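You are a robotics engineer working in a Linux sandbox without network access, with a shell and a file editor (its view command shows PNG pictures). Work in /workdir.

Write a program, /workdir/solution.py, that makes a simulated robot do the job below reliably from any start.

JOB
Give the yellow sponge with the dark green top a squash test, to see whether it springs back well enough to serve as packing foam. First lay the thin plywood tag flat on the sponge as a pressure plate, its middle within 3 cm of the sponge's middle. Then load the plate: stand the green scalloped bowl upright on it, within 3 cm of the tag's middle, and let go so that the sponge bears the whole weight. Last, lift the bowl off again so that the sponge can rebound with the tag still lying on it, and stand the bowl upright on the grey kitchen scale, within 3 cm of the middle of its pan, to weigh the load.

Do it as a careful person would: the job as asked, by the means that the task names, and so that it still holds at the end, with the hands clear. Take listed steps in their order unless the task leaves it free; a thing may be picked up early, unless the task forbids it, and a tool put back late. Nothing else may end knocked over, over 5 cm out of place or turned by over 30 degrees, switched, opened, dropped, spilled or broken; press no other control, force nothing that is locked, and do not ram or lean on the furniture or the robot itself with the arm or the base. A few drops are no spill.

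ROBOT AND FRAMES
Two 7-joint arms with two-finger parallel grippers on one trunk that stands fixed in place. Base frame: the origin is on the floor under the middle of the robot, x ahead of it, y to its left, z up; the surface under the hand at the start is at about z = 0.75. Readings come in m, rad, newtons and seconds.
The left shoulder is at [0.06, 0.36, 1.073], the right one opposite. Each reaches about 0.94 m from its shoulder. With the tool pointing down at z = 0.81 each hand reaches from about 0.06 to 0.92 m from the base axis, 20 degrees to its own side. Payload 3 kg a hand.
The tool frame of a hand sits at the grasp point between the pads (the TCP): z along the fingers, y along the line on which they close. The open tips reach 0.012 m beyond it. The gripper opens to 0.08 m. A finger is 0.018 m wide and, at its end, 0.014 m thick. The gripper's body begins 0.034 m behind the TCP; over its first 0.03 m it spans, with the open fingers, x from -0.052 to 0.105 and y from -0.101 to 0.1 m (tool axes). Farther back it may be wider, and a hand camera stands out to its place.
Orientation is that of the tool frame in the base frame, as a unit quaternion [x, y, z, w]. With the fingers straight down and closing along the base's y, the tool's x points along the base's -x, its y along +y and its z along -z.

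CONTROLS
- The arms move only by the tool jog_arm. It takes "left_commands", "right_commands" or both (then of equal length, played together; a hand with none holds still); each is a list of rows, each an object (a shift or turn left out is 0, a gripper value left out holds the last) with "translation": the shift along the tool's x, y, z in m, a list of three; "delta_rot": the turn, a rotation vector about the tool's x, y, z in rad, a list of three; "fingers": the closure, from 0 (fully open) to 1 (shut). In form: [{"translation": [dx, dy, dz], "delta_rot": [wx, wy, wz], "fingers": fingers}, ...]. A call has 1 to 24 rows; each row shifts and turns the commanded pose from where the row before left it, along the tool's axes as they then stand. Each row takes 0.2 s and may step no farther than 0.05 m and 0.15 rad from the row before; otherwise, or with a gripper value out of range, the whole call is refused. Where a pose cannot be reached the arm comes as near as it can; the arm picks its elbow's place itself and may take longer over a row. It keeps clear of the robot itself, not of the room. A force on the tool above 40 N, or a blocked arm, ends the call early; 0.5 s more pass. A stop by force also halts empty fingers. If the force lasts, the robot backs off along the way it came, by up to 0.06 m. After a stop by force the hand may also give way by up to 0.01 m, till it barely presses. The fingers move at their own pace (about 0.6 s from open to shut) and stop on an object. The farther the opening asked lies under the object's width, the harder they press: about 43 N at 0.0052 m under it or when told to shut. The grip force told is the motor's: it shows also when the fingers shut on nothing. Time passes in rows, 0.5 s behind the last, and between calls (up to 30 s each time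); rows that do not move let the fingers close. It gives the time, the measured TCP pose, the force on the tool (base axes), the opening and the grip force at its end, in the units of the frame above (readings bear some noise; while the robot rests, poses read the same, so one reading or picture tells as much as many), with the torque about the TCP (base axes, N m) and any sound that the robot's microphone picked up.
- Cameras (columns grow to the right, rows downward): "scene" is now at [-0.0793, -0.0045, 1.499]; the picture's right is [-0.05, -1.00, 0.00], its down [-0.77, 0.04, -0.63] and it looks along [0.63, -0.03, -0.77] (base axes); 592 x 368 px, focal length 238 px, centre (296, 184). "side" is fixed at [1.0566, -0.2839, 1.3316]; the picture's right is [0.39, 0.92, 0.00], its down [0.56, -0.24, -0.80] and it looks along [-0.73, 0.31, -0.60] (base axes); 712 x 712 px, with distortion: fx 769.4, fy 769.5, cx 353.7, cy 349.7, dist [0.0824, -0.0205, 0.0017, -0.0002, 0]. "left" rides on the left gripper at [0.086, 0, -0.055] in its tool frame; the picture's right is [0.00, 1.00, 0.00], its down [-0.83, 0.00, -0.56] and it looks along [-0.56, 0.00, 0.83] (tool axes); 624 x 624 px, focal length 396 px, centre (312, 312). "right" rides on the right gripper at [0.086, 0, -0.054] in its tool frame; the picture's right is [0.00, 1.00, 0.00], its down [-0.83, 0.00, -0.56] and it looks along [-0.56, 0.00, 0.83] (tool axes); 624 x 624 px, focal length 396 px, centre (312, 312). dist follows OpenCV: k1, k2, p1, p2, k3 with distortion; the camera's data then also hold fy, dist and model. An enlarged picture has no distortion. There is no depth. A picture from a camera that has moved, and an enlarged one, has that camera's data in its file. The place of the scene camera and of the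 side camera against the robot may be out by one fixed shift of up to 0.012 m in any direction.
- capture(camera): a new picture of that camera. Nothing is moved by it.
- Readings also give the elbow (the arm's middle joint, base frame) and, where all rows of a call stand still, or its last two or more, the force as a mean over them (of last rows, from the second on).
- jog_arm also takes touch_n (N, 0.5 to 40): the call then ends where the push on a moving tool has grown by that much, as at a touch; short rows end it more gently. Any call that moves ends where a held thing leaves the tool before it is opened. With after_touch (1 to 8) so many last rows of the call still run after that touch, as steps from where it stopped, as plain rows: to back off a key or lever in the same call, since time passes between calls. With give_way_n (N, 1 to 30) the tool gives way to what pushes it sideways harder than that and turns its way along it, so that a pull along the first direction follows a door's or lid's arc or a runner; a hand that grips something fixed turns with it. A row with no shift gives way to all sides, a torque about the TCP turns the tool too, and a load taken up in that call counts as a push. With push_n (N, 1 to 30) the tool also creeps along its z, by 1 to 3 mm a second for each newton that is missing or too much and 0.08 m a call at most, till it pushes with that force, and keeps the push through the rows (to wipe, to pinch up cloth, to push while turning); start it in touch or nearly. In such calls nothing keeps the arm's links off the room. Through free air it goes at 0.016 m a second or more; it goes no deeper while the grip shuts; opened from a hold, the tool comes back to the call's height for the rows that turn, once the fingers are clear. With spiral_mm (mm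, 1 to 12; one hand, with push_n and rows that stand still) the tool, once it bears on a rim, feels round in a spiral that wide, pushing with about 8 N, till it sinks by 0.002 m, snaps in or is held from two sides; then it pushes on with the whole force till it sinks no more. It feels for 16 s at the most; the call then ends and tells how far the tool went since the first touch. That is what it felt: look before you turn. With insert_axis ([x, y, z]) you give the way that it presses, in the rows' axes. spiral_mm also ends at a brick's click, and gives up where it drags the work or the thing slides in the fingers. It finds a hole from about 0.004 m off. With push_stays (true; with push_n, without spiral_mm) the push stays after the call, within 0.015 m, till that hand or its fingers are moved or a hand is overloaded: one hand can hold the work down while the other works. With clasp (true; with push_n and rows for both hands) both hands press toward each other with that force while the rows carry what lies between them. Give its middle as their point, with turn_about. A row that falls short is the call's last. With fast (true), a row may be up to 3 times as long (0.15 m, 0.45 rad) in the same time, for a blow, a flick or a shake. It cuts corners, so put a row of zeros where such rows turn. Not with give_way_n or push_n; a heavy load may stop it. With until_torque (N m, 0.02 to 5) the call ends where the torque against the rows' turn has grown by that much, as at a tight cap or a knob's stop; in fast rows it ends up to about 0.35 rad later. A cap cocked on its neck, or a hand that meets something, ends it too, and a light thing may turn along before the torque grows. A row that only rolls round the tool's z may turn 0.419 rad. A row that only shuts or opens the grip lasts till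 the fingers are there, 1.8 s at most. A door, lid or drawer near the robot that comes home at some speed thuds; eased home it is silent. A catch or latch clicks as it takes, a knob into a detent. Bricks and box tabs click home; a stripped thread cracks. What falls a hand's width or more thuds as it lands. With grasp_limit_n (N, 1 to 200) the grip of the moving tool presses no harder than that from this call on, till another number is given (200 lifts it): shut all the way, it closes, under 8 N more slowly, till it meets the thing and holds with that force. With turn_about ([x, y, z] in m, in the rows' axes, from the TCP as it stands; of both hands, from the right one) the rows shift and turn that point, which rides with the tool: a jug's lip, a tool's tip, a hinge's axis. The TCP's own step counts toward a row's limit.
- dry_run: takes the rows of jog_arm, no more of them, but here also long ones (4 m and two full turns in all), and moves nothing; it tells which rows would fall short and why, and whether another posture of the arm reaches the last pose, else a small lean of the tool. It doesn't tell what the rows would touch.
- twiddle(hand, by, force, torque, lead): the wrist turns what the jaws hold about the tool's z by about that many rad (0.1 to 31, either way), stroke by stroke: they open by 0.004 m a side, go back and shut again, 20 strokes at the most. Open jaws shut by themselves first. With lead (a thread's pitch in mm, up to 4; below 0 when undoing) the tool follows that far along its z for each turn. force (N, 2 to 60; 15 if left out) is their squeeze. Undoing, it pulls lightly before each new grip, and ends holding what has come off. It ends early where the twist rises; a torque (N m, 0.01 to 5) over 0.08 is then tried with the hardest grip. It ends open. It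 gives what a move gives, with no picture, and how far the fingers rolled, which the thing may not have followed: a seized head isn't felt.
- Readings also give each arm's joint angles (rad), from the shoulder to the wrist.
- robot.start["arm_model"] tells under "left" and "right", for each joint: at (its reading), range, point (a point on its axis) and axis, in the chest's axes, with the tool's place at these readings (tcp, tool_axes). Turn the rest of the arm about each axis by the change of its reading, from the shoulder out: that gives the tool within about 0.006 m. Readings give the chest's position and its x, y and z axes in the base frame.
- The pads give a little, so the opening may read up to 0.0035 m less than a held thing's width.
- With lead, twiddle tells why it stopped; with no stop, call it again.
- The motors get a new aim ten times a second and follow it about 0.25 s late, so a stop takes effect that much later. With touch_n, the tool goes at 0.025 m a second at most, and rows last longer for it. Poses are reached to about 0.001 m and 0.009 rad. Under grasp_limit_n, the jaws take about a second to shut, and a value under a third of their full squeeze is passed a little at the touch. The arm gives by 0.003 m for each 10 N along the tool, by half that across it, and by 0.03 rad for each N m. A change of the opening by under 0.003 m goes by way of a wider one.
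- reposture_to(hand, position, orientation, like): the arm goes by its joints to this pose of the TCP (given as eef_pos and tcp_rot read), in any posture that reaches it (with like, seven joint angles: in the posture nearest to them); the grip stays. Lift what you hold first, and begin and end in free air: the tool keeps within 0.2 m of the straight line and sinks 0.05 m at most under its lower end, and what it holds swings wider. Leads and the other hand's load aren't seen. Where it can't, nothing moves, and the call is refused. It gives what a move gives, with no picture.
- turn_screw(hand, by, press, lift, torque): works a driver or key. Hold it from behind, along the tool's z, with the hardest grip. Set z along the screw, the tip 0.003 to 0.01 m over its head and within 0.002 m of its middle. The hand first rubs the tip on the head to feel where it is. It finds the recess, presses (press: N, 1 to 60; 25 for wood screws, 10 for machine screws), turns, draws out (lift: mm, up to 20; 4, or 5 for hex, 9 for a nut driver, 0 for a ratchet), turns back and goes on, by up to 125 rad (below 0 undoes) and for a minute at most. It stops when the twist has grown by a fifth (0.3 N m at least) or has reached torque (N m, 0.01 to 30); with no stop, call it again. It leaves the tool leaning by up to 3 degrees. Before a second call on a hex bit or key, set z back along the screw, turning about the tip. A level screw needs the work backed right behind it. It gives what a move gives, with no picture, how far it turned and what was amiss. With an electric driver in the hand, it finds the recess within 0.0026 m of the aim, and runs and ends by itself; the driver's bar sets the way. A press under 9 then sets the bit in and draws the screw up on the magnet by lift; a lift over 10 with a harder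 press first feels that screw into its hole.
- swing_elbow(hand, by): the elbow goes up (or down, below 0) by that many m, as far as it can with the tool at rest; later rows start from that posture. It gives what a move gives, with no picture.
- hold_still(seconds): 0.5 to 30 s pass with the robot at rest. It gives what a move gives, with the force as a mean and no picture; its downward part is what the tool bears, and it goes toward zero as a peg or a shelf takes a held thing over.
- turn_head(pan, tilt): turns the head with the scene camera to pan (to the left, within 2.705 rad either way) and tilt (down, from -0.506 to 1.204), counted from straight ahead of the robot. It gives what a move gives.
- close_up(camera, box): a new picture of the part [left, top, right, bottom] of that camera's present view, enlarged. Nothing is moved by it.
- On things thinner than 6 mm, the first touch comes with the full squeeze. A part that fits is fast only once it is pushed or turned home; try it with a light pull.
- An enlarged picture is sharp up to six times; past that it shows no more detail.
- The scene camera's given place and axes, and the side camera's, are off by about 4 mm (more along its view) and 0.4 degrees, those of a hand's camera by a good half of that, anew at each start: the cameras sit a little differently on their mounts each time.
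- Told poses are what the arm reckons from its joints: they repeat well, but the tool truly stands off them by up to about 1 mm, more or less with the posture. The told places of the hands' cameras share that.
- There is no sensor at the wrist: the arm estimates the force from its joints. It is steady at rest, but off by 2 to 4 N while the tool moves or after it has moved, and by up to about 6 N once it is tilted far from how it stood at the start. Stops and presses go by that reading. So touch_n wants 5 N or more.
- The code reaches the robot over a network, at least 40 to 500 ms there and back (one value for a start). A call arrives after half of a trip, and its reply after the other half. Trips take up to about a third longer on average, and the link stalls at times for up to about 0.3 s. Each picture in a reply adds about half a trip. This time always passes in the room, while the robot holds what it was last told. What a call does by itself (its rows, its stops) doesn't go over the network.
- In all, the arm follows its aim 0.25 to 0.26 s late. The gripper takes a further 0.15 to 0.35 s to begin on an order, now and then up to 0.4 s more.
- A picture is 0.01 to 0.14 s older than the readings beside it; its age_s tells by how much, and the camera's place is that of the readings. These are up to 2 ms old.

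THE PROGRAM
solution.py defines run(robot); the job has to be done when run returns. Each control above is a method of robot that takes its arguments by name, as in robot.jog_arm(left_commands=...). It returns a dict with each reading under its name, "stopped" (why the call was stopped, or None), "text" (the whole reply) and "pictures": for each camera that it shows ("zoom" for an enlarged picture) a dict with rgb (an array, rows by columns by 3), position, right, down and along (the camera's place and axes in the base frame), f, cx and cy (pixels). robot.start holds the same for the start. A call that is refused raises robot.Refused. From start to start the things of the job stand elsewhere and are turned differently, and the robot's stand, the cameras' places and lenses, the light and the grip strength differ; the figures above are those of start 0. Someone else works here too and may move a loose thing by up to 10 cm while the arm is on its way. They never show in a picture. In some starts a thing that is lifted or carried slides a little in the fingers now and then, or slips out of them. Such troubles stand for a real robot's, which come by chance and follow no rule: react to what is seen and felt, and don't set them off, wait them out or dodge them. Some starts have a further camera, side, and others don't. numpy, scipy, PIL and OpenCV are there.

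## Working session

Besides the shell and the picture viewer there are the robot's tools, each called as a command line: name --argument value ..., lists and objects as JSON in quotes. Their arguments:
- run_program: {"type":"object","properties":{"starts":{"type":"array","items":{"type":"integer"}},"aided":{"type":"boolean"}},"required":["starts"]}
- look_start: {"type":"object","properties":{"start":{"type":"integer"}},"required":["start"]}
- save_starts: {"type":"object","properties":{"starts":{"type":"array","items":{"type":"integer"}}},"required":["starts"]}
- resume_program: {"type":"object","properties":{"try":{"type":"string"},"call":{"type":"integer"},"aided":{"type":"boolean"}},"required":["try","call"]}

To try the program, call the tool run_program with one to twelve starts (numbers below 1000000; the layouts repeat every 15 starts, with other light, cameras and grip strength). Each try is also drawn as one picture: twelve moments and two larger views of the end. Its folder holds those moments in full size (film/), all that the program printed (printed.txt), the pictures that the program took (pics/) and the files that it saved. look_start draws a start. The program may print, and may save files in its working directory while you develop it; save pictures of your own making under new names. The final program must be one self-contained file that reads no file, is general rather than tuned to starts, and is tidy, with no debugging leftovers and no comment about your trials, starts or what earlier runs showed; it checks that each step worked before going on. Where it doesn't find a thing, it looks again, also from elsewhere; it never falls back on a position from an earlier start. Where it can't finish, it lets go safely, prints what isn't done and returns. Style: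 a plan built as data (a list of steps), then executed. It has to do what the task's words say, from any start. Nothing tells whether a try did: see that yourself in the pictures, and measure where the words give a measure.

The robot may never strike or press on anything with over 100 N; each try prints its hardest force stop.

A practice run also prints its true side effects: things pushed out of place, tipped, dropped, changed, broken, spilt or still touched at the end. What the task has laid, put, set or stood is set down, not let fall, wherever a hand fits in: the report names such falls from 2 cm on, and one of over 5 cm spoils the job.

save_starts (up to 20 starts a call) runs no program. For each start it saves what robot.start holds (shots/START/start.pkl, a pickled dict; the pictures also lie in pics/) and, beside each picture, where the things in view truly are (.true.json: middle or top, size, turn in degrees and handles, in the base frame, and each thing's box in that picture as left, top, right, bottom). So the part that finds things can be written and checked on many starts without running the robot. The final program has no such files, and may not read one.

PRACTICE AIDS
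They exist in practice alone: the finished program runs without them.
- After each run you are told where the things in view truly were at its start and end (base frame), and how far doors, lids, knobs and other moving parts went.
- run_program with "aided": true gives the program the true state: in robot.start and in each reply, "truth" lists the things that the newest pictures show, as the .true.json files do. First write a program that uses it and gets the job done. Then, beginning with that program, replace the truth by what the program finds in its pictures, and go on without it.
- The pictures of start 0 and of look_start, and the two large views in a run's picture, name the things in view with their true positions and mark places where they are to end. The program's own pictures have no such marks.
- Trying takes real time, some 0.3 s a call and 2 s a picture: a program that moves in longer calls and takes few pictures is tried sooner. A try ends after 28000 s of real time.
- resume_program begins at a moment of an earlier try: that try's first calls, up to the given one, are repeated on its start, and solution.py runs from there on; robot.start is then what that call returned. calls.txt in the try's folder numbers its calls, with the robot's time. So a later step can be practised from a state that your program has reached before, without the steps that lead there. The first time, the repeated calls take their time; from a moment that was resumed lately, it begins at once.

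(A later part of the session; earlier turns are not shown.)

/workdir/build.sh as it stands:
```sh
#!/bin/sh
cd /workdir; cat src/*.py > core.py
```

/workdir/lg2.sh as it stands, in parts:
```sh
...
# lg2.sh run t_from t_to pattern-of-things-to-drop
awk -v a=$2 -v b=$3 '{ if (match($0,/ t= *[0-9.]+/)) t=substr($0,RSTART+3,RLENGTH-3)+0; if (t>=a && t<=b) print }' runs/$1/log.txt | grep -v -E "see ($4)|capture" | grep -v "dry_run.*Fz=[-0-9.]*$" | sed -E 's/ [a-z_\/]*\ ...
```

run_program --starts '[8,5,12]' --aided true

```text
start 8: the program ran to its end; ended at 148 s after 120 calls; force stops 0; side effects: none; picture: runs/027_start8/film.png
truly, at the start (base frame, m): plywood gift tag middle [0.502, -0.053, 0.751], turned 90.0 degrees; sponge middle [0.298, -0.229, 0.766]; green scalloped bowl middle [0.574, 0.123, 0.775], turned -121.0 degrees; kitchen scale pan top [0.568, -0.2, 0.768], turned -90.0 degrees; measuring jug middle [0.6, -0.44, 0.822], turned -70.0 degrees; kitchen scale tare button middle [0.464, -0.255, 0.769], slid to -0.0 (shut 0.0, open 0.002); kitchen scale middle [0.55, -0.2, 0.759], turned -90.0 degrees; pink bead strand middle [0.523, 0.282, 0.759]; glue remover spray trigger middle [0.293, -0.38, 0.93], turned to -0.0 degrees (shut 0.0, open 20.0); green bead strand middle [0.696, -0.233, 0.758]; green bead strand middle [0.707, -0.249, 0.756]; beaded wire bangle middle [0.38, 0.19, 0.753], turned 90.0 degrees; glue remover spray middle [0.32, -0.365, 0.862], turned 30.0 degrees; toggles drawer middle [0.339, -0.499, 0.884], slid to 0.0 (shut 0.0, open 0.11); peach bead strand middle [0.706, -0.152, 0.759]; gold heart bead middle [0.705, -0.039, 0.756], turned -100.0 degrees
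truly, at the end (base frame, m): plywood gift tag middle [0.296, -0.231, 0.783], turned 84.0 degrees; sponge middle [0.296, -0.229, 0.766]; green scalloped bowl middle [0.293, -0.233, 0.81], turned -116.0 degrees; kitchen scale pan top [0.568, -0.2, 0.768], turned -90.0 degrees; glue remover spray trigger middle [0.293, -0.38, 0.93], turned to -0.0 degrees (shut 0.0, open 20.0); toggles drawer middle [0.339, -0.499, 0.884], slid to 0.0 (shut 0.0, open 0.11); steel hoops drawer middle [0.339, -0.606, 0.884], slid to 0.0 (shut 0.0, open 0.11); wood beads drawer middle [0.339, -0.499, 0.828], slid to 0.0 (shut 0.0, open 0.11); glue remover spray middle [0.32, -0.365, 0.862], turned 30.0 degrees; measuring jug middle [0.6, -0.44, 0.822], turned -70.0 degrees; jewellery box lid middle [0.355, 0.36, 0.806], turned to -0.0 degrees (shut 0.0, open 100.0); brass wire drawer middle [0.339, -0.606, 0.828], slid to 0.0 (shut 0.0, open 0.11); blue bead strand middle [0.531, 0.427, 0.76]; repairs drawer middle [0.339, -0.499, 0.772], slid to 0.0 (shut 0.0, open 0.11); walnut jewellery box middle [0.355, 0.36, 0.775], turned 90.0 degrees; ink pad middle [0.475, 0.545, 0.758], turned 90.0 degrees
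truly, parts that move: kitchen scale tare button slides from 0 (shut) to 2 (open) mm: -0 at the start, -0 to -0 on the way, -0 at the end; glue remover spray trigger turns from 0 (shut) to 20 (open) degrees: -0 at the start, -0 to -0 on the way, -0 at the end; toggles drawer slides from 0 (shut) to 110 (open) mm: 0 at the start, 0 to 0 on the way, 0 at the end; jewellery box lid turns from 0 (shut) to 100 (open) degrees: -0 at the start, -0 to -0 on the way, -0 at the end; cleaner lid turns from 0 (shut) to 102 (open) degrees: -0 at the start, -0 to -0 on the way, -0 at the end; wood beads drawer slides from 0 (shut) to 110 (open) mm: 0 at the start, 0 to 0 on the way, 0 at the end; repairs drawer slides from 0 (shut) to 110 (open) mm: 0 at the start, 0 to 0 on the way, 0 at the end; steel hoops drawer slides from 0 (shut) to 110 (open) mm: 0 at the start, 0 to 0 on the way, 0 at the end
t=41 bowl slipped out of the fingers
t=42 setback: stopped in row 1 (left hand): the held thing left t
t=52 bowl slipped out of the fingers
t=72 tag has left the middle of the sponge
ASIDE cpu 0.8 [0.447, 0.029, 0.775] tag [0.36, -0.146, 0.751]
t=100 tag slipped out of the fingers
t=101 setback: stopped in row 1 (left hand): the held thing left t

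start 5: the program ran to its end; ended at 130 s after 92 calls; force stops 0; side effects: none; picture: runs/027_start5/film.png
truly, at the start (base frame, m): plywood gift tag middle [0.632, 0.14, 0.751], turned 90.0 degrees; sponge middle [0.46, 0.126, 0.766]; green scalloped bowl middle [0.624, 0.273, 0.775], turned -96.0 degrees; kitchen scale pan top [0.618, -0.1, 0.768], turned -90.0 degrees; kitchen scale middle [0.6, -0.1, 0.759], turned -90.0 degrees; kitchen scale tare button middle [0.514, -0.155, 0.769], slid to -0.0 (shut 0.0, open 0.002); pink bead strand middle [0.573, 0.382, 0.759]; measuring jug middle [0.65, -0.34, 0.822], turned -70.0 degrees; green bead strand middle [0.746, -0.133, 0.758]; beaded wire bangle middle [0.43, 0.29, 0.753], turned 90.0 degrees; green bead strand middle [0.757, -0.149, 0.756]; peach bead strand middle [0.756, -0.052, 0.759]; jewellery box lid middle [0.405, 0.46, 0.806], turned to -0.0 degrees (shut 0.0, open 100.0); peach bead strand middle [0.758, -0.042, 0.757]; peach bead strand middle [0.763, -0.035, 0.757]; glue remover spray trigger middle [0.343, -0.28, 0.93], turned to -0.0 degrees (shut 0.0, open 20.0)
truly, at the end (base frame, m): plywood gift tag middle [0.463, 0.125, 0.783], turned 65.0 degrees; sponge middle [0.46, 0.126, 0.766]; green scalloped bowl middle [0.466, 0.122, 0.81], turned -90.0 degrees; kitchen scale pan top [0.618, -0.1, 0.768], turned -90.0 degrees; toggles drawer middle [0.389, -0.399, 0.884], slid to 0.0 (shut 0.0, open 0.11); steel hoops drawer middle [0.389, -0.506, 0.884], slid to 0.0 (shut 0.0, open 0.11); glue remover spray trigger middle [0.343, -0.28, 0.93], turned to -0.0 degrees (shut 0.0, open 20.0); star charms drawer middle [0.389, -0.614, 0.884], slid to 0.0 (shut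 0.0, open 0.11); wood beads drawer middle [0.389, -0.399, 0.828], slid to 0.0 (shut 0.0, open 0.11); findings chest middle [0.385, -0.56, 0.837], turned 90.0 degrees; jewellery box lid middle [0.405, 0.46, 0.806], turned to -0.0 degrees (shut 0.0, open 100.0); glue remover spray middle [0.37, -0.265, 0.862], turned 30.0 degrees; repairs drawer middle [0.389, -0.399, 0.772], slid to 0.0 (shut 0.0, open 0.11); walnut jewellery box middle [0.405, 0.46, 0.775], turned 90.0 degrees; measuring jug middle [0.65, -0.34, 0.822], turned -70.0 degrees; pink bead strand middle [0.573, 0.382, 0.759]
truly, parts that move: kitchen scale tare button slides from 0 (shut) to 2 (open) mm: -0 at the start, -0 to -0 on the way, -0 at the end; jewellery box lid turns from 0 (shut) to 100 (open) degrees: -0 at the start, -0 to -0 on the way, -0 at the end; glue remover spray trigger turns from 0 (shut) to 20 (open) degrees: -0 at the start, -0 to -0 on the way, -0 at the end; repairs drawer slides from 0 (shut) to 110 (open) mm: 0 at the start, 0 to 0 on the way, 0 at the end; wood beads drawer slides from 0 (shut) to 110 (open) mm: 0 at the start, 0 to 0 on the way, 0 at the end; toggles drawer slides from 0 (shut) to 110 (open) mm: 0 at the start, 0 to 0 on the way, 0 at the end; steel hoops drawer slides from 0 (shut) to 110 (open) mm: 0 at the start, 0 to 0 on the way, 0 at the end; star charms drawer slides from 0 (shut) to 110 (open) mm: 0 at the start, 0 to 0 on the way, 0 at the end
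t=12 slide
t=66 tag has left the middle of the sponge
ASIDE cpu 0.7 [0.616, 0.125, 0.775] tag [0.414, 0.023, 0.751]

start 12: the program ran to its end; ended at 164 s after 95 calls; force stops 0; side effects: none; picture: runs/027_start12/film.png
truly, at the start (base frame, m): plywood gift tag middle [0.577, 0.077, 0.751], turned 90.0 degrees; sponge middle [0.406, -0.134, 0.766]; green scalloped bowl middle [0.595, 0.199, 0.775], turned -105.0 degrees; kitchen scale pan top [0.618, -0.15, 0.768], turned -90.0 degrees; beaded wire bangle middle [0.43, 0.24, 0.753], turned 90.0 degrees; pink bead strand middle [0.573, 0.332, 0.759]; jewellery box lid middle [0.405, 0.41, 0.806], turned to -0.0 degrees (shut 0.0, open 100.0); walnut jewellery box middle [0.405, 0.41, 0.775], turned 90.0 degrees; measuring jug middle [0.65, -0.39, 0.822], turned -70.0 degrees; kitchen scale middle [0.6, -0.15, 0.759], turned -90.0 degrees; ash gem box middle [0.661, 0.41, 0.769], turned 91.0 degrees; green bead strand middle [0.746, -0.182, 0.758]; blue bead strand middle [0.581, 0.477, 0.76]; green bead strand middle [0.757, -0.199, 0.756]; kitchen scale tare button middle [0.514, -0.205, 0.769], slid to -0.0 (shut 0.0, open 0.002); peach bead strand middle [0.756, -0.102, 0.759]
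truly, at the end (base frame, m): plywood gift tag middle [0.401, -0.133, 0.783], turned 60.0 degrees; sponge middle [0.408, -0.138, 0.766]; green scalloped bowl middle [0.401, -0.129, 0.81], turned -101.0 degrees; kitchen scale pan top [0.618, -0.15, 0.768], turned -90.0 degrees; glue remover spray trigger middle [0.344, -0.33, 0.93], turned to -0.0 degrees (shut 0.0, open 20.0); toggles drawer middle [0.389, -0.449, 0.884], slid to 0.0 (shut 0.0, open 0.11); steel hoops drawer middle [0.389, -0.556, 0.884], slid to 0.0 (shut 0.0, open 0.11); wood beads drawer middle [0.389, -0.449, 0.828], slid to 0.0 (shut 0.0, open 0.11); jewellery box lid middle [0.405, 0.41, 0.806], turned to -0.0 degrees (shut 0.0, open 100.0); brass wire drawer middle [0.389, -0.556, 0.828], slid to 0.0 (shut 0.0, open 0.11); glue remover spray middle [0.37, -0.315, 0.862], turned 30.0 degrees; star charms drawer middle [0.389, -0.664, 0.884], slid to 0.0 (shut 0.0, open 0.11); findings chest middle [0.385, -0.61, 0.837], turned 90.0 degrees; repairs drawer middle [0.389, -0.449, 0.772], slid to 0.0 (shut 0.0, open 0.11); measuring jug middle [0.65, -0.39, 0.822], turned -70.0 degrees; walnut jewellery box middle [0.405, 0.41, 0.775], turned 90.0 degrees
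truly, parts that move: jewellery box lid turns from 0 (shut) to 100 (open) degrees: -0 at the start, -0 to -0 on the way, -0 at the end; kitchen scale tare button slides from 0 (shut) to 2 (open) mm: -0 at the start, -0 to -0 on the way, -0 at the end; glue remover spray trigger turns from 0 (shut) to 20 (open) degrees: -0 at the start, -0 to -0 on the way, -0 at the end; repairs drawer slides from 0 (shut) to 110 (open) mm: 0 at the start, 0 to 0 on the way, 0 at the end; tags drawer slides from 0 (shut) to 110 (open) mm: 0 at the start, 0 to 0 on the way, 0 at the end; wood beads drawer slides from 0 (shut) to 110 (open) mm: 0 at the start, 0 to 0 on the way, 0 at the end; brass wire drawer slides from 0 (shut) to 110 (open) mm: 0 at the start, 0 to 0 on the way, 0 at the end; toggles drawer slides from 0 (shut) to 110 (open) mm: 0 at the start, 0 to 0 on the way, 0 at the end
t=13 slide
t=88 tag has left the middle of the sponge
ASIDE cpu 0.8 [0.497, 0.099, 0.775] tag [0.358, -0.044, 0.751]
```

```bash
cd /workdir && cp core.py solution.py; for r in 026_start11 025_start11 027_start8; do echo == $r; grep -B3 -A1 "setback: stopped in row" runs/$r/log.txt | grep -v "see " | sed -E 's/ [a-z_\/]*\/([a-z_]+\/[a-z_]+) / \1 /; s/cpu=[0-9.]+ //; s/jog_arm //; s/ +/ /g; s/([^0-9])0\.([0-9])/\1.\2/g; s/\|onge[^|S]*//; s/STOP:stopped in //' | cut -c1-230; done
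```

```text
== 026_start11
 70 t= 90.8 carry/move l[.5304, .1355, .85] yaw=-90 gap=.0000 Fz=-1.0 | tag [.382, -.14, .784] 57.0 0 |bowl [.542, .133, .777] -75.0 7 
## setback: the bowl slipped out of the fingers
 71 t= 91.7 draw_back/move l[.53, .1355, .8508] yaw=-90 gap=.0000 Fz=1.8 | tag [.382, -.14, .784] 57.0 0 |bowl [.539, .132, .775] -75.0 0 row 2 (left hand): the held thing left the tool; the commanded pose is now the measured one
## setback: stopped in row 2 (left hand): the held thing left the tool; the commanded pose is now the measured one
 72 t= 91.7 dry_run choose/reaches l[.53, .1355, .8508] yaw=-90 gap=.0000 Fz=1.8
== 025_start11
169 t= 192.1 carry/move l[.5307, -.0576, .8536] yaw=-0 gap=.0000 Fz=.7 | tag [.385, -.142, .784] 12.0 0 |bowl [.54, -.038, .781] 132.0 34 
## setback: the bowl slipped out of the fingers
170 t= 193.2 draw_back/move l[.5317, -.0548, .8613] yaw=0 gap=.0000 Fz=.8 | tag [.385, -.142, .784] 12.0 0 |bowl [.526, -.036, .778] 131.0 12 row 3 (left hand): the held thing left the tool; the commanded pose is now the measured 
## setback: stopped in row 3 (left hand): the held thing left the tool; the commanded pose is now the measured one
171 t= 193.2 dry_run choose/reaches l[.5317, -.0548, .8613] yaw=0 gap=.0000 Fz=.8
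== 027_start8
 32 t= 41.0 carry/move l[.5351, .0995, .8499] yaw=-60 gap=.0000 Fz=-1.1 | tag [.36, -.146, .751] 79.0 0 |bowl [.559, .111, .78] -119.0 28 
## setback: the bowl slipped out of the fingers
 33 t= 41.7 draw_back/move l[.5352, .0998, .8505] yaw=-60 gap=.0000 Fz=-.9 | tag [.36, -.146, .751] 79.0 0 |bowl [.547, .106, .775] -123.0 0 row 1 (left hand): the held thing left the tool; the commanded pose is now the measured o
## setback: stopped in row 1 (left hand): the held thing left the tool; the commanded pose is now the measured one
 34 t= 41.7 dry_run choose/reaches l[.5352, .0998, .8505] yaw=-60 gap=.0000 Fz=-.9
--
 82 t= 100.4 carry/move l[.2967, -.229, .8503] yaw=-96 gap=.0370 Fz=.2 | tag [.295, -.23, .784] 84.0 0 |bowl [.447, .029, .775] -119.0 0 
## setback: the tag slipped out of the fingers
 83 t= 101.2 draw_back/move l[.2963, -.2291, .85] yaw=-96 gap=.0000 Fz=1.2 | tag [.295, -.23, .784] 84.0 0 |bowl [.447, .029, .775] -119.0 0 row 1 (left hand): the held thing left the tool; the commanded pose is now the measured o
## setback: stopped in row 1 (left hand): the held thing left the tool; the commanded pose is now the measured one
 84 t= 101.2 dry_run choose/reaches l[.2963, -.2291, .85] yaw=-96 gap=.0000 Fz=1.2
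```

```bash
cd /workdir && ./build.sh && cp core.py solution.py && cp -r src src_v5 && awk 'length>115' solution.py; python -m pyflakes solution.py 2>&1 | head; diff solution_v4.py.txt solution.py | grep -c '^[<>]'
```

```text
python3.13: No module named pyflakes
103
```

run_program --starts '[10005,10066,10127,10188,10249,10310,10371,10432,10493,10554,10615,10676]'

```text
start 10005: the program ran to its end; ended at 111 s after 72 calls; force stops 0; side effects: none; picture: runs/028_start10005/film.png
truly, at the start (base frame, m): plywood gift tag middle [0.337, 0.135, 0.751], turned 90.0 degrees; sponge middle [0.413, -0.09, 0.766]; green scalloped bowl middle [0.571, 0.037, 0.775], turned 13.0 degrees; kitchen scale pan top [0.618, -0.15, 0.768], turned -90.0 degrees; beaded wire bangle middle [0.43, 0.24, 0.753], turned 90.0 degrees; pink bead strand middle [0.573, 0.332, 0.759]; kitchen scale tare button middle [0.514, -0.205, 0.769], slid to -0.0 (shut 0.0, open 0.002); measuring jug middle [0.65, -0.39, 0.822], turned -70.0 degrees; jewellery box lid middle [0.405, 0.41, 0.806], turned to -0.0 degrees (shut 0.0, open 100.0); glue remover spray trigger middle [0.344, -0.33, 0.93], turned to -0.0 degrees (shut 0.0, open 20.0); kitchen scale middle [0.6, -0.15, 0.759], turned -90.0 degrees; glue remover spray middle [0.37, -0.315, 0.862], turned 30.0 degrees; walnut jewellery box middle [0.405, 0.41, 0.775], turned 90.0 degrees; green bead strand middle [0.746, -0.182, 0.758]; green bead strand middle [0.757, -0.199, 0.756]; toggles drawer middle [0.389, -0.449, 0.884], slid to 0.0 (shut 0.0, open 0.11)
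truly, at the end (base frame, m): plywood gift tag middle [0.413, -0.091, 0.784], turned 59.0 degrees; sponge middle [0.413, -0.09, 0.766]; green scalloped bowl middle [0.618, -0.149, 0.793], turned 16.0 degrees; kitchen scale pan top [0.618, -0.15, 0.768], turned -90.0 degrees; toggles drawer middle [0.389, -0.449, 0.884], slid to 0.0 (shut 0.0, open 0.11); glue remover spray trigger middle [0.344, -0.33, 0.93], turned to -0.0 degrees (shut 0.0, open 20.0); steel hoops drawer middle [0.389, -0.556, 0.884], slid to 0.0 (shut 0.0, open 0.11); wood beads drawer middle [0.389, -0.449, 0.828], slid to 0.0 (shut 0.0, open 0.11); jewellery box lid middle [0.405, 0.41, 0.806], turned to -0.0 degrees (shut 0.0, open 100.0); glue remover spray middle [0.37, -0.315, 0.862], turned 30.0 degrees; star charms drawer middle [0.389, -0.664, 0.884], slid to 0.0 (shut 0.0, open 0.11); findings chest middle [0.385, -0.61, 0.837], turned 90.0 degrees; repairs drawer middle [0.389, -0.449, 0.772], slid to 0.0 (shut 0.0, open 0.11); measuring jug middle [0.65, -0.39, 0.822], turned -70.0 degrees; walnut jewellery box middle [0.405, 0.41, 0.775], turned 90.0 degrees; blue bead strand middle [0.581, 0.477, 0.76]
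truly, parts that move: kitchen scale tare button slides from 0 (shut) to 2 (open) mm: -0 at the start, -0 to -0 on the way, -0 at the end; jewellery box lid turns from 0 (shut) to 100 (open) degrees: -0 at the start, -0 to -0 on the way, -0 at the end; glue remover spray trigger turns from 0 (shut) to 20 (open) degrees: -0 at the start, -0 to -0 on the way, -0 at the end; toggles drawer slides from 0 (shut) to 110 (open) mm: 0 at the start, 0 to 0 on the way, 0 at the end; wood beads drawer slides from 0 (shut) to 110 (open) mm: 0 at the start, 0 to 0 on the way, 0 at the end; repairs drawer slides from 0 (shut) to 110 (open) mm: 0 at the start, 0 to 0 on the way, 0 at the end; brass wire drawer slides from 0 (shut) to 110 (open) mm: 0 at the start, 0 to 0 on the way, 0 at the end; steel hoops drawer slides from 0 (shut) to 110 (open) mm: 0 at the start, 0 to 0 on the way, 0 at the end
done: find the four things
done: lay the tag on the sponge
setback: the bowl has moved
done: stand the bowl on the tag
done: let the sponge bear the bowl
done: stand the bowl on the scale
done: see that the tag still lies on the sponge
done: take the hands clear

start 10066: the program ran to its end; ended at 114 s after 76 calls; force stops 0; side effects: none; picture: runs/028_start10066/film.png
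truly, at the start (base frame, m): plywood gift tag middle [0.525, 0.193, 0.751], turned 90.0 degrees; sponge middle [0.425, 0.135, 0.766]; green scalloped bowl middle [0.639, 0.225, 0.775], turned -177.0 degrees; kitchen scale pan top [0.568, -0.1, 0.768], turned -90.0 degrees; kitchen scale middle [0.55, -0.1, 0.759], turned -90.0 degrees; green bead strand middle [0.696, -0.132, 0.758]; kitchen scale tare button middle [0.464, -0.155, 0.769], slid to -0.0 (shut 0.0, open 0.002); green bead strand middle [0.707, -0.149, 0.756]; peach bead strand middle [0.706, -0.052, 0.759]; peach bead strand middle [0.708, -0.041, 0.757]; peach bead strand middle [0.713, -0.035, 0.757]; jewellery box lid middle [0.355, 0.46, 0.806], turned to -0.0 degrees (shut 0.0, open 100.0); peach bead strand middle [0.722, -0.03, 0.757]; measuring jug middle [0.6, -0.34, 0.822], turned -70.0 degrees; beaded wire bangle middle [0.38, 0.29, 0.753], turned 90.0 degrees; jelly heart bead middle [0.754, -0.054, 0.756], turned 90.0 degrees
truly, at the end (base frame, m): plywood gift tag middle [0.428, 0.137, 0.784], turned 94.0 degrees; sponge middle [0.425, 0.135, 0.766]; green scalloped bowl middle [0.569, -0.099, 0.793], turned -176.0 degrees; kitchen scale pan top [0.568, -0.1, 0.768], turned -90.0 degrees; toggles drawer middle [0.339, -0.399, 0.884], slid to 0.0 (shut 0.0, open 0.11); steel hoops drawer middle [0.339, -0.506, 0.884], slid to 0.0 (shut 0.0, open 0.11); glue remover spray trigger middle [0.294, -0.28, 0.93], turned to -0.0 degrees (shut 0.0, open 20.0); star charms drawer middle [0.339, -0.614, 0.884], slid to 0.0 (shut 0.0, open 0.11); wood beads drawer middle [0.339, -0.399, 0.828], slid to 0.0 (shut 0.0, open 0.11); brass wire drawer middle [0.339, -0.506, 0.828], slid to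 0.0 (shut 0.0, open 0.11); jewellery box lid middle [0.355, 0.46, 0.806], turned to -0.0 degrees (shut 0.0, open 100.0); findings chest middle [0.335, -0.56, 0.837], turned 90.0 degrees; measuring jug middle [0.6, -0.34, 0.822], turned -70.0 degrees; glue remover spray middle [0.32, -0.265, 0.862], turned 30.0 degrees; waxed cord drawer middle [0.339, -0.614, 0.828], slid to 0.0 (shut 0.0, open 0.11); walnut jewellery box middle [0.355, 0.46, 0.775], turned 90.0 degrees
truly, parts that move: kitchen scale tare button slides from 0 (shut) to 2 (open) mm: -0 at the start, -0 to -0 on the way, -0 at the end; jewellery box lid turns from 0 (shut) to 100 (open) degrees: -0 at the start, -0 to -0 on the way, -0 at the end; toggles drawer slides from 0 (shut) to 110 (open) mm: 0 at the start, 0 to 0 on the way, 0 at the end; glue remover spray trigger turns from 0 (shut) to 20 (open) degrees: -0 at the start, -0 to -0 on the way, -0 at the end; wood beads drawer slides from 0 (shut) to 110 (open) mm: 0 at the start, 0 to 0 on the way, 0 at the end; repairs drawer slides from 0 (shut) to 110 (open) mm: 0 at the start, 0 to 0 on the way, 0 at the end; steel hoops drawer slides from 0 (shut) to 110 (open) mm: 0 at the start, 0 to 0 on the way, 0 at the end; star charms drawer slides from 0 (shut) to 110 (open) mm: 0 at the start, 0 to 0 on the way, 0 at the end
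done: find the four things
done: lay the tag on the sponge
done: stand the bowl on the tag
done: let the sponge bear the bowl
done: stand the bowl on the scale
done: see that the tag still lies on the sponge
done: take the hands clear

start 10127: the program ran to its end; ended at 86 s after 66 calls; force stops 0; side effects: none; picture: runs/028_start10127/film.png
truly, at the start (base frame, m): plywood gift tag middle [0.525, 0.049, 0.751], turned 90.0 degrees; sponge middle [0.376, 0.085, 0.766]; green scalloped bowl middle [0.623, 0.219, 0.775], turned 18.0 degrees; kitchen scale pan top [0.618, -0.1, 0.768], turned -90.0 degrees; kitchen scale middle [0.6, -0.1, 0.759], turned -90.0 degrees; measuring jug middle [0.65, -0.34, 0.822], turned -70.0 degrees; green bead strand middle [0.746, -0.133, 0.758]; green bead strand middle [0.757, -0.149, 0.756]; kitchen scale tare button middle [0.514, -0.155, 0.769], slid to -0.0 (shut 0.0, open 0.002); peach bead strand middle [0.756, -0.052, 0.759]; peach bead strand middle [0.758, -0.042, 0.757]; peach bead strand middle [0.763, -0.035, 0.757]; peach bead strand middle [0.772, -0.031, 0.757]; pink bead strand middle [0.573, 0.382, 0.759]; tweezer arm middle [0.843, -0.041, 0.78], turned to -0.0 degrees (shut 0.0, open 8.0); jelly heart bead middle [0.818, -0.047, 0.756], turned 40.0 degrees
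truly, at the end (base frame, m): plywood gift tag middle [0.376, 0.087, 0.784], turned 90.0 degrees; sponge middle [0.376, 0.085, 0.766]; green scalloped bowl middle [0.622, -0.097, 0.793], turned 14.0 degrees; kitchen scale pan top [0.618, -0.1, 0.768], turned -90.0 degrees; toggles drawer middle [0.389, -0.399, 0.884], slid to 0.0 (shut 0.0, open 0.11); steel hoops drawer middle [0.389, -0.506, 0.884], slid to 0.0 (shut 0.0, open 0.11); glue remover spray trigger middle [0.343, -0.28, 0.93], turned to -0.0 degrees (shut 0.0, open 20.0); star charms drawer middle [0.389, -0.614, 0.884], slid to 0.0 (shut 0.0, open 0.11); findings chest middle [0.385, -0.56, 0.837], turned 90.0 degrees; jewellery box lid middle [0.405, 0.46, 0.806], turned to -0.0 degrees (shut 0.0, open 100.0); glue remover spray middle [0.37, -0.265, 0.862], turned 30.0 degrees; repairs drawer middle [0.389, -0.399, 0.772], slid to 0.0 (shut 0.0, open 0.11); walnut jewellery box middle [0.405, 0.46, 0.775], turned 90.0 degrees; measuring jug middle [0.65, -0.34, 0.822], turned -70.0 degrees; pink bead strand middle [0.573, 0.382, 0.759]; blue bead strand middle [0.581, 0.527, 0.76]
truly, parts that move: kitchen scale tare button slides from 0 (shut) to 2 (open) mm: -0 at the start, -0 to -0 on the way, -0 at the end; tweezer arm turns from 0 (shut) to 8 (open) degrees: -0 at the start, -0 to -0 on the way, -0 at the end; glue remover spray trigger turns from 0 (shut) to 20 (open) degrees: -0 at the start, -0 to -0 on the way, -0 at the end; jewellery box lid turns from 0 (shut) to 100 (open) degrees: -0 at the start, -0 to -0 on the way, -0 at the end; repairs drawer slides from 0 (shut) to 110 (open) mm: 0 at the start, 0 to 0 on the way, 0 at the end; toggles drawer slides from 0 (shut) to 110 (open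) mm: 0 at the start, 0 to 0 on the way, 0 at the end; steel hoops drawer slides from 0 (shut) to 110 (open) mm: 0 at the start, 0 to 0 on the way, 0 at the end; star charms drawer slides from 0 (shut) to 110 (open) mm: 0 at the start, 0 to 0 on the way, 0 at the end
done: find the four things
done: lay the tag on the sponge
done: stand the bowl on the tag
done: let the sponge bear the bowl
done: stand the bowl on the scale
done: see that the tag still lies on the sponge
done: take the hands clear

start 10188: the program ran to its end; ended at 134 s after 92 calls; force stops 0; side effects: none; picture: runs/028_start10188/film.png
truly, at the start (base frame, m): plywood gift tag middle [0.406, 0.053, 0.751], turned 90.0 degrees; sponge middle [0.345, -0.185, 0.766]; green scalloped bowl middle [0.584, 0.102, 0.775], turned -45.0 degrees; kitchen scale pan top [0.618, -0.15, 0.768], turned -90.0 degrees; glue remover spray trigger middle [0.344, -0.33, 0.93], turned to -0.0 degrees (shut 0.0, open 20.0); toggles drawer middle [0.389, -0.449, 0.884], slid to 0.0 (shut 0.0, open 0.11); pink bead strand middle [0.573, 0.332, 0.759]; measuring jug middle [0.65, -0.39, 0.822], turned -70.0 degrees; glue remover spray middle [0.37, -0.315, 0.862], turned 30.0 degrees; beaded wire bangle middle [0.43, 0.24, 0.753], turned 90.0 degrees; wood beads drawer middle [0.389, -0.449, 0.828], slid to 0.0 (shut 0.0, open 0.11); jewellery box lid middle [0.405, 0.41, 0.806], turned to -0.0 degrees (shut 0.0, open 100.0); steel hoops drawer middle [0.389, -0.556, 0.884], slid to 0.0 (shut 0.0, open 0.11); ash gem box middle [0.661, 0.41, 0.769], turned 91.0 degrees; kitchen scale tare button middle [0.514, -0.205, 0.769], slid to -0.0 (shut 0.0, open 0.002); walnut jewellery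 box middle [0.405, 0.41, 0.775], turned 90.0 degrees
truly, at the end (base frame, m): plywood gift tag middle [0.346, -0.184, 0.784], turned 78.0 degrees; sponge middle [0.345, -0.185, 0.766]; green scalloped bowl middle [0.618, -0.149, 0.793], turned -45.0 degrees; kitchen scale pan top [0.618, -0.15, 0.768], turned -90.0 degrees; glue remover spray trigger middle [0.344, -0.33, 0.93], turned to -0.0 degrees (shut 0.0, open 20.0); toggles drawer middle [0.389, -0.449, 0.884], slid to 0.0 (shut 0.0, open 0.11); steel hoops drawer middle [0.389, -0.556, 0.884], slid to 0.0 (shut 0.0, open 0.11); wood beads drawer middle [0.389, -0.449, 0.828], slid to 0.0 (shut 0.0, open 0.11); brass wire drawer middle [0.389, -0.556, 0.828], slid to 0.0 (shut 0.0, open 0.11); jewellery box lid middle [0.405, 0.41, 0.806], turned to -0.0 degrees (shut 0.0, open 100.0); glue remover spray middle [0.37, -0.315, 0.862], turned 30.0 degrees; star charms drawer middle [0.389, -0.664, 0.884], slid to 0.0 (shut 0.0, open 0.11); findings chest middle [0.385, -0.61, 0.837], turned 90.0 degrees; repairs drawer middle [0.389, -0.449, 0.772], slid to 0.0 (shut 0.0, open 0.11); measuring jug middle [0.65, -0.39, 0.822], turned -70.0 degrees; walnut jewellery box middle [0.405, 0.41, 0.775], turned 90.0 degrees
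truly, parts that move: glue remover spray trigger turns from 0 (shut) to 20 (open) degrees: -0 at the start, -0 to -0 on the way, -0 at the end; toggles drawer slides from 0 (shut) to 110 (open) mm: 0 at the start, 0 to 0 on the way, 0 at the end; wood beads drawer slides from 0 (shut) to 110 (open) mm: 0 at the start, 0 to 0 on the way, 0 at the end; jewellery box lid turns from 0 (shut) to 100 (open) degrees: -0 at the start, -0 to -0 on the way, -0 at the end; steel hoops drawer slides from 0 (shut) to 110 (open) mm: 0 at the start, 0 to 0 on the way, 0 at the end; kitchen scale tare button slides from 0 (shut) to 2 (open) mm: -0 at the start, -0 to -0 on the way, -0 at the end; repairs drawer slides from 0 (shut) to 110 (open) mm: 0 at the start, 0 to 0 on the way, 0 at the end; brass wire drawer slides from 0 (shut) to 110 (open) mm: 0 at the start, 0 to 0 on the way, 0 at the end
done: find the four things
setback: the fingers didn't get hold of the tag
done: lay the tag on the sponge
done: stand the bowl on the tag
done: let the sponge bear the bowl
done: stand the bowl on the scale
done: see that the tag still lies on the sponge
done: take the hands clear

start 10249: the program ran to its end; ended at 149 s after 111 calls; force stops 0; side effects: none; picture: runs/028_start10249/film.png
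truly, at the start (base frame, m): plywood gift tag middle [0.468, -0.002, 0.751], turned 90.0 degrees; sponge middle [0.333, -0.056, 0.766]; green scalloped bowl middle [0.601, 0.213, 0.775], turned 102.0 degrees; kitchen scale pan top [0.568, -0.15, 0.768], turned -90.0 degrees; pink bead strand middle [0.523, 0.332, 0.759]; beaded wire bangle middle [0.38, 0.24, 0.753], turned 90.0 degrees; glue remover spray trigger middle [0.293, -0.33, 0.93], turned to -0.0 degrees (shut 0.0, open 20.0); kitchen scale tare button middle [0.464, -0.205, 0.769], slid to -0.0 (shut 0.0, open 0.002); kitchen scale middle [0.55, -0.15, 0.759], turned -90.0 degrees; glue remover spray middle [0.32, -0.315, 0.862], turned 30.0 degrees; measuring jug middle [0.6, -0.39, 0.822], turned -70.0 degrees; gold heart bead middle [0.705, 0.011, 0.756], turned -100.0 degrees; ash gem box middle [0.611, 0.41, 0.769], turned 91.0 degrees; gold heart bead middle [0.706, -0.001, 0.756], turned -70.0 degrees; gold heart bead middle [0.72, 0.01, 0.756], turned -110.0 degrees; heart print bead middle [0.755, 0.043, 0.756], turned 110.0 degrees
truly, at the end (base frame, m): plywood gift tag middle [0.333, -0.055, 0.784], turned 116.0 degrees; sponge middle [0.333, -0.056, 0.766]; green scalloped bowl middle [0.569, -0.148, 0.793], turned 131.0 degrees; kitchen scale pan top [0.568, -0.15, 0.768], turned -90.0 degrees; toggles drawer middle [0.339, -0.449, 0.884], slid to 0.0 (shut 0.0, open 0.11); glue remover spray trigger middle [0.293, -0.33, 0.93], turned to -0.0 degrees (shut 0.0, open 20.0); steel hoops drawer middle [0.339, -0.556, 0.884], slid to 0.0 (shut 0.0, open 0.11); wood beads drawer middle [0.339, -0.449, 0.828], slid to 0.0 (shut 0.0, open 0.11); jewellery box lid middle [0.355, 0.41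, 0.806], turned to -0.0 degrees (shut 0.0, open 100.0); measuring jug middle [0.6, -0.39, 0.822], turned -70.0 degrees; brass wire drawer middle [0.339, -0.556, 0.828], slid to 0.0 (shut 0.0, open 0.11); glue remover spray middle [0.32, -0.315, 0.862], turned 30.0 degrees; star charms drawer middle [0.339, -0.664, 0.884], slid to 0.0 (shut 0.0, open 0.11); findings chest middle [0.335, -0.61, 0.837], turned 90.0 degrees; repairs drawer middle [0.339, -0.449, 0.772], slid to 0.0 (shut 0.0, open 0.11); blue bead strand middle [0.531, 0.477, 0.76]
truly, parts that move: glue remover spray trigger turns from 0 (shut) to 20 (open) degrees: -0 at the start, -0 to -0 on the way, -0 at the end; kitchen scale tare button slides from 0 (shut) to 2 (open) mm: -0 at the start, -0 to -0 on the way, -0 at the end; jewellery box lid turns from 0 (shut) to 100 (open) degrees: -0 at the start, -0 to -0 on the way, -0 at the end; toggles drawer slides from 0 (shut) to 110 (open) mm: 0 at the start, 0 to 0 on the way, 0 at the end; wood beads drawer slides from 0 (shut) to 110 (open) mm: 0 at the start, 0 to 0 on the way, 0 at the end; brass wire drawer slides from 0 (shut) to 110 (open) mm: 0 at the start, 0 to 0 on the way, 0 at the end; repairs drawer slides from 0 (shut) to 110 (open) mm: 0 at the start, 0 to 0 on the way, 0 at the end; tags drawer slides from 0 (shut) to 110 (open) mm: 0 at the start, 0 to 0 on the way, 0 at the end
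done: find the four things
setback: the tag has moved
setback: the tag slipped out of the fingers
done: lay the tag on the sponge
setback: the bowl slipped out of the fingers
setback: stopped in row 2 (left hand): the held thing left the tool; the commanded pose is now the measured one
done: stand the bowl on the tag
done: let the sponge bear the bowl
done: stand the bowl on the scale
done: see that the tag still lies on the sponge
done: take the hands clear

start 10310: the program ran to its end; ended at 144 s after 90 calls; force stops 0; side effects: none; picture: runs/028_start10310/film.png
truly, at the start (base frame, m): plywood gift tag middle [0.632, 0.14, 0.751], turned 90.0 degrees; sponge middle [0.46, 0.126, 0.766]; green scalloped bowl middle [0.624, 0.273, 0.775], turned -96.0 degrees; kitchen scale pan top [0.618, -0.1, 0.768], turned -90.0 degrees; glue remover spray trigger middle [0.344, -0.28, 0.93], turned to -0.0 degrees (shut 0.0, open 20.0); pink bead strand middle [0.573, 0.382, 0.759]; jewellery box lid middle [0.405, 0.46, 0.806], turned to -0.0 degrees (shut 0.0, open 100.0); glue remover spray middle [0.37, -0.265, 0.862], turned 30.0 degrees; kitchen scale tare button middle [0.514, -0.155, 0.769], slid to -0.0 (shut 0.0, open 0.002); ash gem box middle [0.661, 0.46, 0.769], turned 91.0 degrees; measuring jug middle [0.65, -0.34, 0.822], turned -70.0 degrees; beaded wire bangle middle [0.43, 0.29, 0.753], turned 90.0 degrees; kitchen scale middle [0.6, -0.1, 0.759], turned -90.0 degrees; blue bead strand middle [0.581, 0.527, 0.76]; walnut jewellery box middle [0.405, 0.46, 0.775], turned 90.0 degrees; wood beads drawer middle [0.389, -0.399, 0.828], slid to 0.0 (shut 0.0, open 0.11)
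truly, at the end (base frame, m): plywood gift tag middle [0.46, 0.127, 0.784], turned 65.0 degrees; sponge middle [0.46, 0.126, 0.766]; green scalloped bowl middle [0.618, -0.101, 0.793], turned -94.0 degrees; kitchen scale pan top [0.618, -0.1, 0.768], turned -90.0 degrees; toggles drawer middle [0.389, -0.399, 0.884], slid to 0.0 (shut 0.0, open 0.11); steel hoops drawer middle [0.389, -0.506, 0.884], slid to 0.0 (shut 0.0, open 0.11); glue remover spray trigger middle [0.344, -0.28, 0.93], turned to -0.0 degrees (shut 0.0, open 20.0); star charms drawer middle [0.389, -0.614, 0.884], slid to 0.0 (shut 0.0, open 0.11); wood beads drawer middle [0.389, -0.399, 0.828], slid to 0.0 (shut 0.0, open 0.11); findings chest middle [0.385, -0.56, 0.837], turned 90.0 degrees; jewellery box lid middle [0.405, 0.46, 0.806], turned to -0.0 degrees (shut 0.0, open 100.0); glue remover spray middle [0.37, -0.265, 0.862], turned 30.0 degrees; repairs drawer middle [0.389, -0.399, 0.772], slid to 0.0 (shut 0.0, open 0.11); walnut jewellery box middle [0.405, 0.46, 0.775], turned 90.0 degrees; tags drawer middle [0.389, -0.506, 0.772], slid to 0.0 (shut 0.0, open 0.11); measuring jug middle [0.65, -0.34, 0.822], turned -70.0 degrees
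truly, parts that move: glue remover spray trigger turns from 0 (shut) to 20 (open) degrees: -0 at the start, -0 to -0 on the way, -0 at the end; jewellery box lid turns from 0 (shut) to 100 (open) degrees: -0 at the start, -0 to -0 on the way, -0 at the end; kitchen scale tare button slides from 0 (shut) to 2 (open) mm: -0 at the start, -0 to -0 on the way, -0 at the end; wood beads drawer slides from 0 (shut) to 110 (open) mm: 0 at the start, 0 to 0 on the way, 0 at the end; repairs drawer slides from 0 (shut) to 110 (open) mm: 0 at the start, 0 to 0 on the way, 0 at the end; tags drawer slides from 0 (shut) to 110 (open) mm: 0 at the start, 0 to 0 on the way, 0 at the end; toggles drawer slides from 0 (shut) to 110 (open) mm: 0 at the start, 0 to 0 on the way, 0 at the end; steel hoops drawer slides from 0 (shut) to 110 (open) mm: 0 at the start, 0 to 0 on the way, 0 at the end
done: find the four things
done: lay the tag on the sponge
setback: the bowl slipped out of the fingers
setback: stopped in row 1 (left hand): the held thing left the tool; the commanded pose is now the measured one
done: stand the bowl on the tag
done: let the sponge bear the bowl
done: stand the bowl on the scale
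done: see that the tag still lies on the sponge
done: take the hands clear

start 10371: the program ran to its end; ended at 93 s after 65 calls; force stops 0; side effects: none; picture: runs/028_start10371/film.png
truly, at the start (base frame, m): plywood gift tag middle [0.495, -0.009, 0.751], turned 90.0 degrees; sponge middle [0.359, -0.106, 0.766]; green scalloped bowl middle [0.606, 0.15, 0.775], turned -117.0 degrees; kitchen scale pan top [0.568, -0.2, 0.768], turned -90.0 degrees; kitchen scale middle [0.55, -0.2, 0.759], turned -90.0 degrees; kitchen scale tare button middle [0.464, -0.255, 0.769], slid to -0.0 (shut 0.0, open 0.002); measuring jug middle [0.6, -0.44, 0.822], turned -70.0 degrees; green bead strand middle [0.696, -0.233, 0.758]; green bead strand middle [0.707, -0.249, 0.756]; pink bead strand middle [0.523, 0.282, 0.759]; peach bead strand middle [0.706, -0.152, 0.759]; peach bead strand middle [0.708, -0.142, 0.757]; peach bead strand middle [0.713, -0.135, 0.757]; peach bead strand middle [0.722, -0.131, 0.757]; rose pearl strand middle [0.764, 0.196, 0.759]; rose pearl strand middle [0.769, 0.191, 0.759]
truly, at the end (base frame, m): plywood gift tag middle [0.358, -0.107, 0.784], turned 137.0 degrees; sponge middle [0.359, -0.106, 0.766]; green scalloped bowl middle [0.566, -0.199, 0.793], turned -165.0 degrees; kitchen scale pan top [0.568, -0.2, 0.768], turned -90.0 degrees; glue remover spray trigger middle [0.293, -0.38, 0.93], turned to -0.0 degrees (shut 0.0, open 20.0); toggles drawer middle [0.339, -0.499, 0.884], slid to 0.0 (shut 0.0, open 0.11); steel hoops drawer middle [0.339, -0.606, 0.884], slid to 0.0 (shut 0.0, open 0.11); wood beads drawer middle [0.339, -0.499, 0.828], slid to 0.0 (shut 0.0, open 0.11); glue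 remover spray middle [0.32, -0.365, 0.862], turned 30.0 degrees; measuring jug middle [0.6, -0.44, 0.822], turned -70.0 degrees; jewellery box lid middle [0.355, 0.36, 0.806], turned to -0.0 degrees (shut 0.0, open 100.0); brass wire drawer middle [0.339, -0.606, 0.828], slid to 0.0 (shut 0.0, open 0.11); blue bead strand middle [0.531, 0.427, 0.76]; walnut jewellery box middle [0.355, 0.36, 0.775], turned 90.0 degrees; findings chest middle [0.335, -0.66, 0.837], turned 90.0 degrees; ink pad middle [0.475, 0.545, 0.758], turned 90.0 degrees
truly, parts that move: kitchen scale tare button slides from 0 (shut) to 2 (open) mm: -0 at the start, -0 to -0 on the way, -0 at the end; glue remover spray trigger turns from 0 (shut) to 20 (open) degrees: -0 at the start, -0 to -0 on the way, -0 at the end; jewellery box lid turns from 0 (shut) to 100 (open) degrees: -0 at the start, -0 to -0 on the way, -0 at the end; toggles drawer slides from 0 (shut) to 110 (open) mm: 0 at the start, 0 to 0 on the way, 0 at the end; wood beads drawer slides from 0 (shut) to 110 (open) mm: 0 at the start, 0 to 0 on the way, 0 at the end; brass wire drawer slides from 0 (shut) to 110 (open) mm: 0 at the start, 0 to 0 on the way, 0 at the end; repairs drawer slides from 0 (shut) to 110 (open) mm: 0 at the start, 0 to 0 on the way, 0 at the end; steel hoops drawer slides from 0 (shut) to 110 (open) mm: 0 at the start, 0 to 0 on the way, 0 at the end
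done: find the four things
done: lay the tag on the sponge
done: stand the bowl on the tag
done: let the sponge bear the bowl
done: stand the bowl on the scale
done: see that the tag still lies on the sponge
done: take the hands clear

start 10432: the program ran to its end; ended at 94 s after 74 calls; force stops 0; side effects: none; picture: runs/028_start10432/film.png
truly, at the start (base frame, m): plywood gift tag middle [0.37, -0.05, 0.751], turned 90.0 degrees; sponge middle [0.57, 0.091, 0.766]; green scalloped bowl middle [0.665, 0.268, 0.775], turned -108.0 degrees; kitchen scale pan top [0.618, -0.1, 0.768], turned -90.0 degrees; measuring jug middle [0.65, -0.34, 0.822], turned -70.0 degrees; glue remover spray trigger middle [0.344, -0.28, 0.93], turned to -0.0 degrees (shut 0.0, open 20.0); kitchen scale tare button middle [0.514, -0.155, 0.769], slid to -0.0 (shut 0.0, open 0.002); glue remover spray middle [0.37, -0.265, 0.862], turned 30.0 degrees; kitchen scale middle [0.6, -0.1, 0.759], turned -90.0 degrees; wood beads drawer middle [0.389, -0.399, 0.828], slid to 0.0 (shut 0.0, open 0.11); green bead strand middle [0.746, -0.132, 0.758]; green bead strand middle [0.757, -0.149, 0.756]; beaded wire bangle middle [0.43, 0.29, 0.753], turned 90.0 degrees; pink bead strand middle [0.573, 0.382, 0.759]; repairs drawer middle [0.389, -0.399, 0.772], slid to 0.0 (shut 0.0, open 0.11); peach bead strand middle [0.756, -0.052, 0.759]
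truly, at the end (base frame, m): plywood gift tag middle [0.573, 0.093, 0.784], turned 138.0 degrees; sponge middle [0.57, 0.091, 0.766]; green scalloped bowl middle [0.619, -0.097, 0.793], turned -103.0 degrees; kitchen scale pan top [0.618, -0.1, 0.768], turned -90.0 degrees; toggles drawer middle [0.389, -0.399, 0.884], slid to 0.0 (shut 0.0, open 0.11); steel hoops drawer middle [0.389, -0.506, 0.884], slid to 0.0 (shut 0.0, open 0.11); glue remover spray trigger middle [0.344, -0.28, 0.93], turned to -0.0 degrees (shut 0.0, open 20.0); star charms drawer middle [0.389, -0.614, 0.884], slid to 0.0 (shut 0.0, open 0.11); wood beads drawer middle [0.389, -0.399, 0.828], slid to 0.0 (shut 0.0, open 0.11); findings chest middle [0.385, -0.56, 0.837], turned 90.0 degrees; jewellery box lid middle [0.405, 0.46, 0.806], turned to -0.0 degrees (shut 0.0, open 100.0); glue remover spray middle [0.37, -0.265, 0.862], turned 30.0 degrees; repairs drawer middle [0.389, -0.399, 0.772], slid to 0.0 (shut 0.0, open 0.11); walnut jewellery box middle [0.405, 0.46, 0.775], turned 90.0 degrees; measuring jug middle [0.65, -0.34, 0.822], turned -70.0 degrees; pink bead strand middle [0.573, 0.382, 0.759]
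truly, parts that move: glue remover spray trigger turns from 0 (shut) to 20 (open) degrees: -0 at the start, -0 to -0 on the way, -0 at the end; kitchen scale tare button slides from 0 (shut) to 2 (open) mm: -0 at the start, -0 to -0 on the way, -0 at the end; wood beads drawer slides from 0 (shut) to 110 (open) mm: 0 at the start, 0 to 0 on the way, 0 at the end; repairs drawer slides from 0 (shut) to 110 (open) mm: 0 at the start, 0 to 0 on the way, 0 at the end; jewellery box lid turns from 0 (shut) to 100 (open) degrees: -0 at the start, -0 to -0 on the way, -0 at the end; toggles drawer slides from 0 (shut) to 110 (open) mm: 0 at the start, 0 to 0 on the way, 0 at the end; steel hoops drawer slides from 0 (shut) to 110 (open) mm: 0 at the start, 0 to 0 on the way, 0 at the end; star charms drawer slides from 0 (shut) to 110 (open) mm: 0 at the start, 0 to 0 on the way, 0 at the end
done: find the four things
setback: the tag has moved
done: lay the tag on the sponge
done: stand the bowl on the tag
done: let the sponge bear the bowl
done: stand the bowl on the scale
done: see that the tag still lies on the sponge
done: take the hands clear

start 10493: the program ran to its end; ended at 230 s after 180 calls; force stops 0; side effects: ply tag doesn't lie flat; picture: runs/028_start10493/film.png
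truly, at the start (base frame, m): plywood gift tag middle [0.502, -0.053, 0.751], turned 90.0 degrees; sponge middle [0.298, -0.229, 0.766]; green scalloped bowl middle [0.574, 0.123, 0.775], turned -121.0 degrees; kitchen scale pan top [0.568, -0.2, 0.768], turned -90.0 degrees; measuring jug middle [0.6, -0.44, 0.822], turned -70.0 degrees; glue remover spray trigger middle [0.293, -0.38, 0.93], turned to -0.0 degrees (shut 0.0, open 20.0); rose pearl strand middle [0.764, 0.196, 0.759]; kitchen scale tare button middle [0.464, -0.255, 0.769], slid to -0.0 (shut 0.0, open 0.002); glue remover spray middle [0.32, -0.365, 0.862], turned 30.0 degrees; heart print bead middle [0.762, 0.024, 0.756], turned 60.0 degrees; pink bead strand middle [0.523, 0.282, 0.759]; kitchen scale middle [0.55, -0.2, 0.759], turned -90.0 degrees; heart print bead middle [0.769, 0.021, 0.756], turned 100.0 degrees; amber bead strand middle [0.784, 0.262, 0.76]; toggles drawer middle [0.339, -0.499, 0.884], slid to 0.0 (shut 0.0, open 0.11); heart print bead middle [0.765, 0.013, 0.756], turned 150.0 degrees
truly, at the end (base frame, m): plywood gift tag middle [0.3, -0.24, 0.791], turned 97.0 degrees; sponge middle [0.299, -0.232, 0.766]; green scalloped bowl middle [0.569, -0.2, 0.793], turned 136.0 degrees; kitchen scale pan top [0.568, -0.2, 0.768], turned -90.0 degrees; glue remover spray trigger middle [0.293, -0.38, 0.93], turned to -0.0 degrees (shut 0.0, open 20.0); toggles drawer middle [0.339, -0.499, 0.884], slid to 0.0 (shut 0.0, open 0.11); steel hoops drawer middle [0.339, -0.606, 0.884], slid to 0.0 (shut 0.0, open 0.11); wood beads drawer middle [0.339, -0.499, 0.828], slid to 0.0 (shut 0.0, open 0.11); glue remover spray middle [0.32, -0.365, 0.862], turned 30.0 degrees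; measuring jug middle [0.6, -0.44, 0.822], turned -70.0 degrees; jewellery box lid middle [0.355, 0.36, 0.806], turned to -0.0 degrees (shut 0.0, open 100.0); brass wire drawer middle [0.339, -0.606, 0.828], slid to 0.0 (shut 0.0, open 0.11); blue bead strand middle [0.531, 0.427, 0.76]; repairs drawer middle [0.339, -0.499, 0.772], slid to 0.0 (shut 0.0, open 0.11); walnut jewellery box middle [0.355, 0.36, 0.775], turned 90.0 degrees; ink pad middle [0.475, 0.545, 0.758], turned 90.0 degrees
truly, parts that move: glue remover spray trigger turns from 0 (shut) to 20 (open) degrees: -0 at the start, -0 to -0 on the way, -0 at the end; kitchen scale tare button slides from 0 (shut) to 2 (open) mm: -0 at the start, -0 to -0 on the way, -0 at the end; toggles drawer slides from 0 (shut) to 110 (open) mm: 0 at the start, 0 to 0 on the way, 0 at the end; wood beads drawer slides from 0 (shut) to 110 (open) mm: 0 at the start, 0 to 0 on the way, 0 at the end; jewellery box lid turns from 0 (shut) to 100 (open) degrees: -0 at the start, -0 to -0 on the way, -0 at the end; repairs drawer slides from 0 (shut) to 110 (open) mm: 0 at the start, 0 to 0 on the way, 0 at the end; steel hoops drawer slides from 0 (shut) to 110 (open) mm: 0 at the start, 0 to 0 on the way, 0 at the end; brass wire drawer slides from 0 (shut) to 110 (open) mm: 0 at the start, 0 to 0 on the way, 0 at the end
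done: find the four things
setback: the fingers didn't get hold of the tag
setback: the tag slipped out of the fingers
done: lay the tag on the sponge
done: stand the bowl on the tag
done: let the sponge bear the bowl
setback: the bowl slipped out of the fingers
done: stand the bowl on the scale
setback: there is no room to move the tag
setback: there is no room to move the tag
setback: there is no room to move the tag
setback: there is no room to move the tag
setback: there is no room to move the tag
setback: there is no room to move the tag
setback: there is no room to move the tag
setback: there is no room to move the tag
setback: there is no room to move the tag
setback: there is no room to move the tag
setback: there is no room to move the tag
setback: there is no room to move the tag
setback: there is no room to move the tag
setback: there is no room to move the tag
setback: there is no room to move the tag
setback: there is no room to move the tag
setback: there is no room to move the tag
not done: lay the tag on the sponge; stand the bowl on the tag; let the sponge bear the bowl; stand the bowl on the scale; see that the tag still lies on the sponge

start 10554: the program ran to its end; ended at 141 s after 87 calls; force stops 0; side effects: none; picture: runs/028_start10554/film.png
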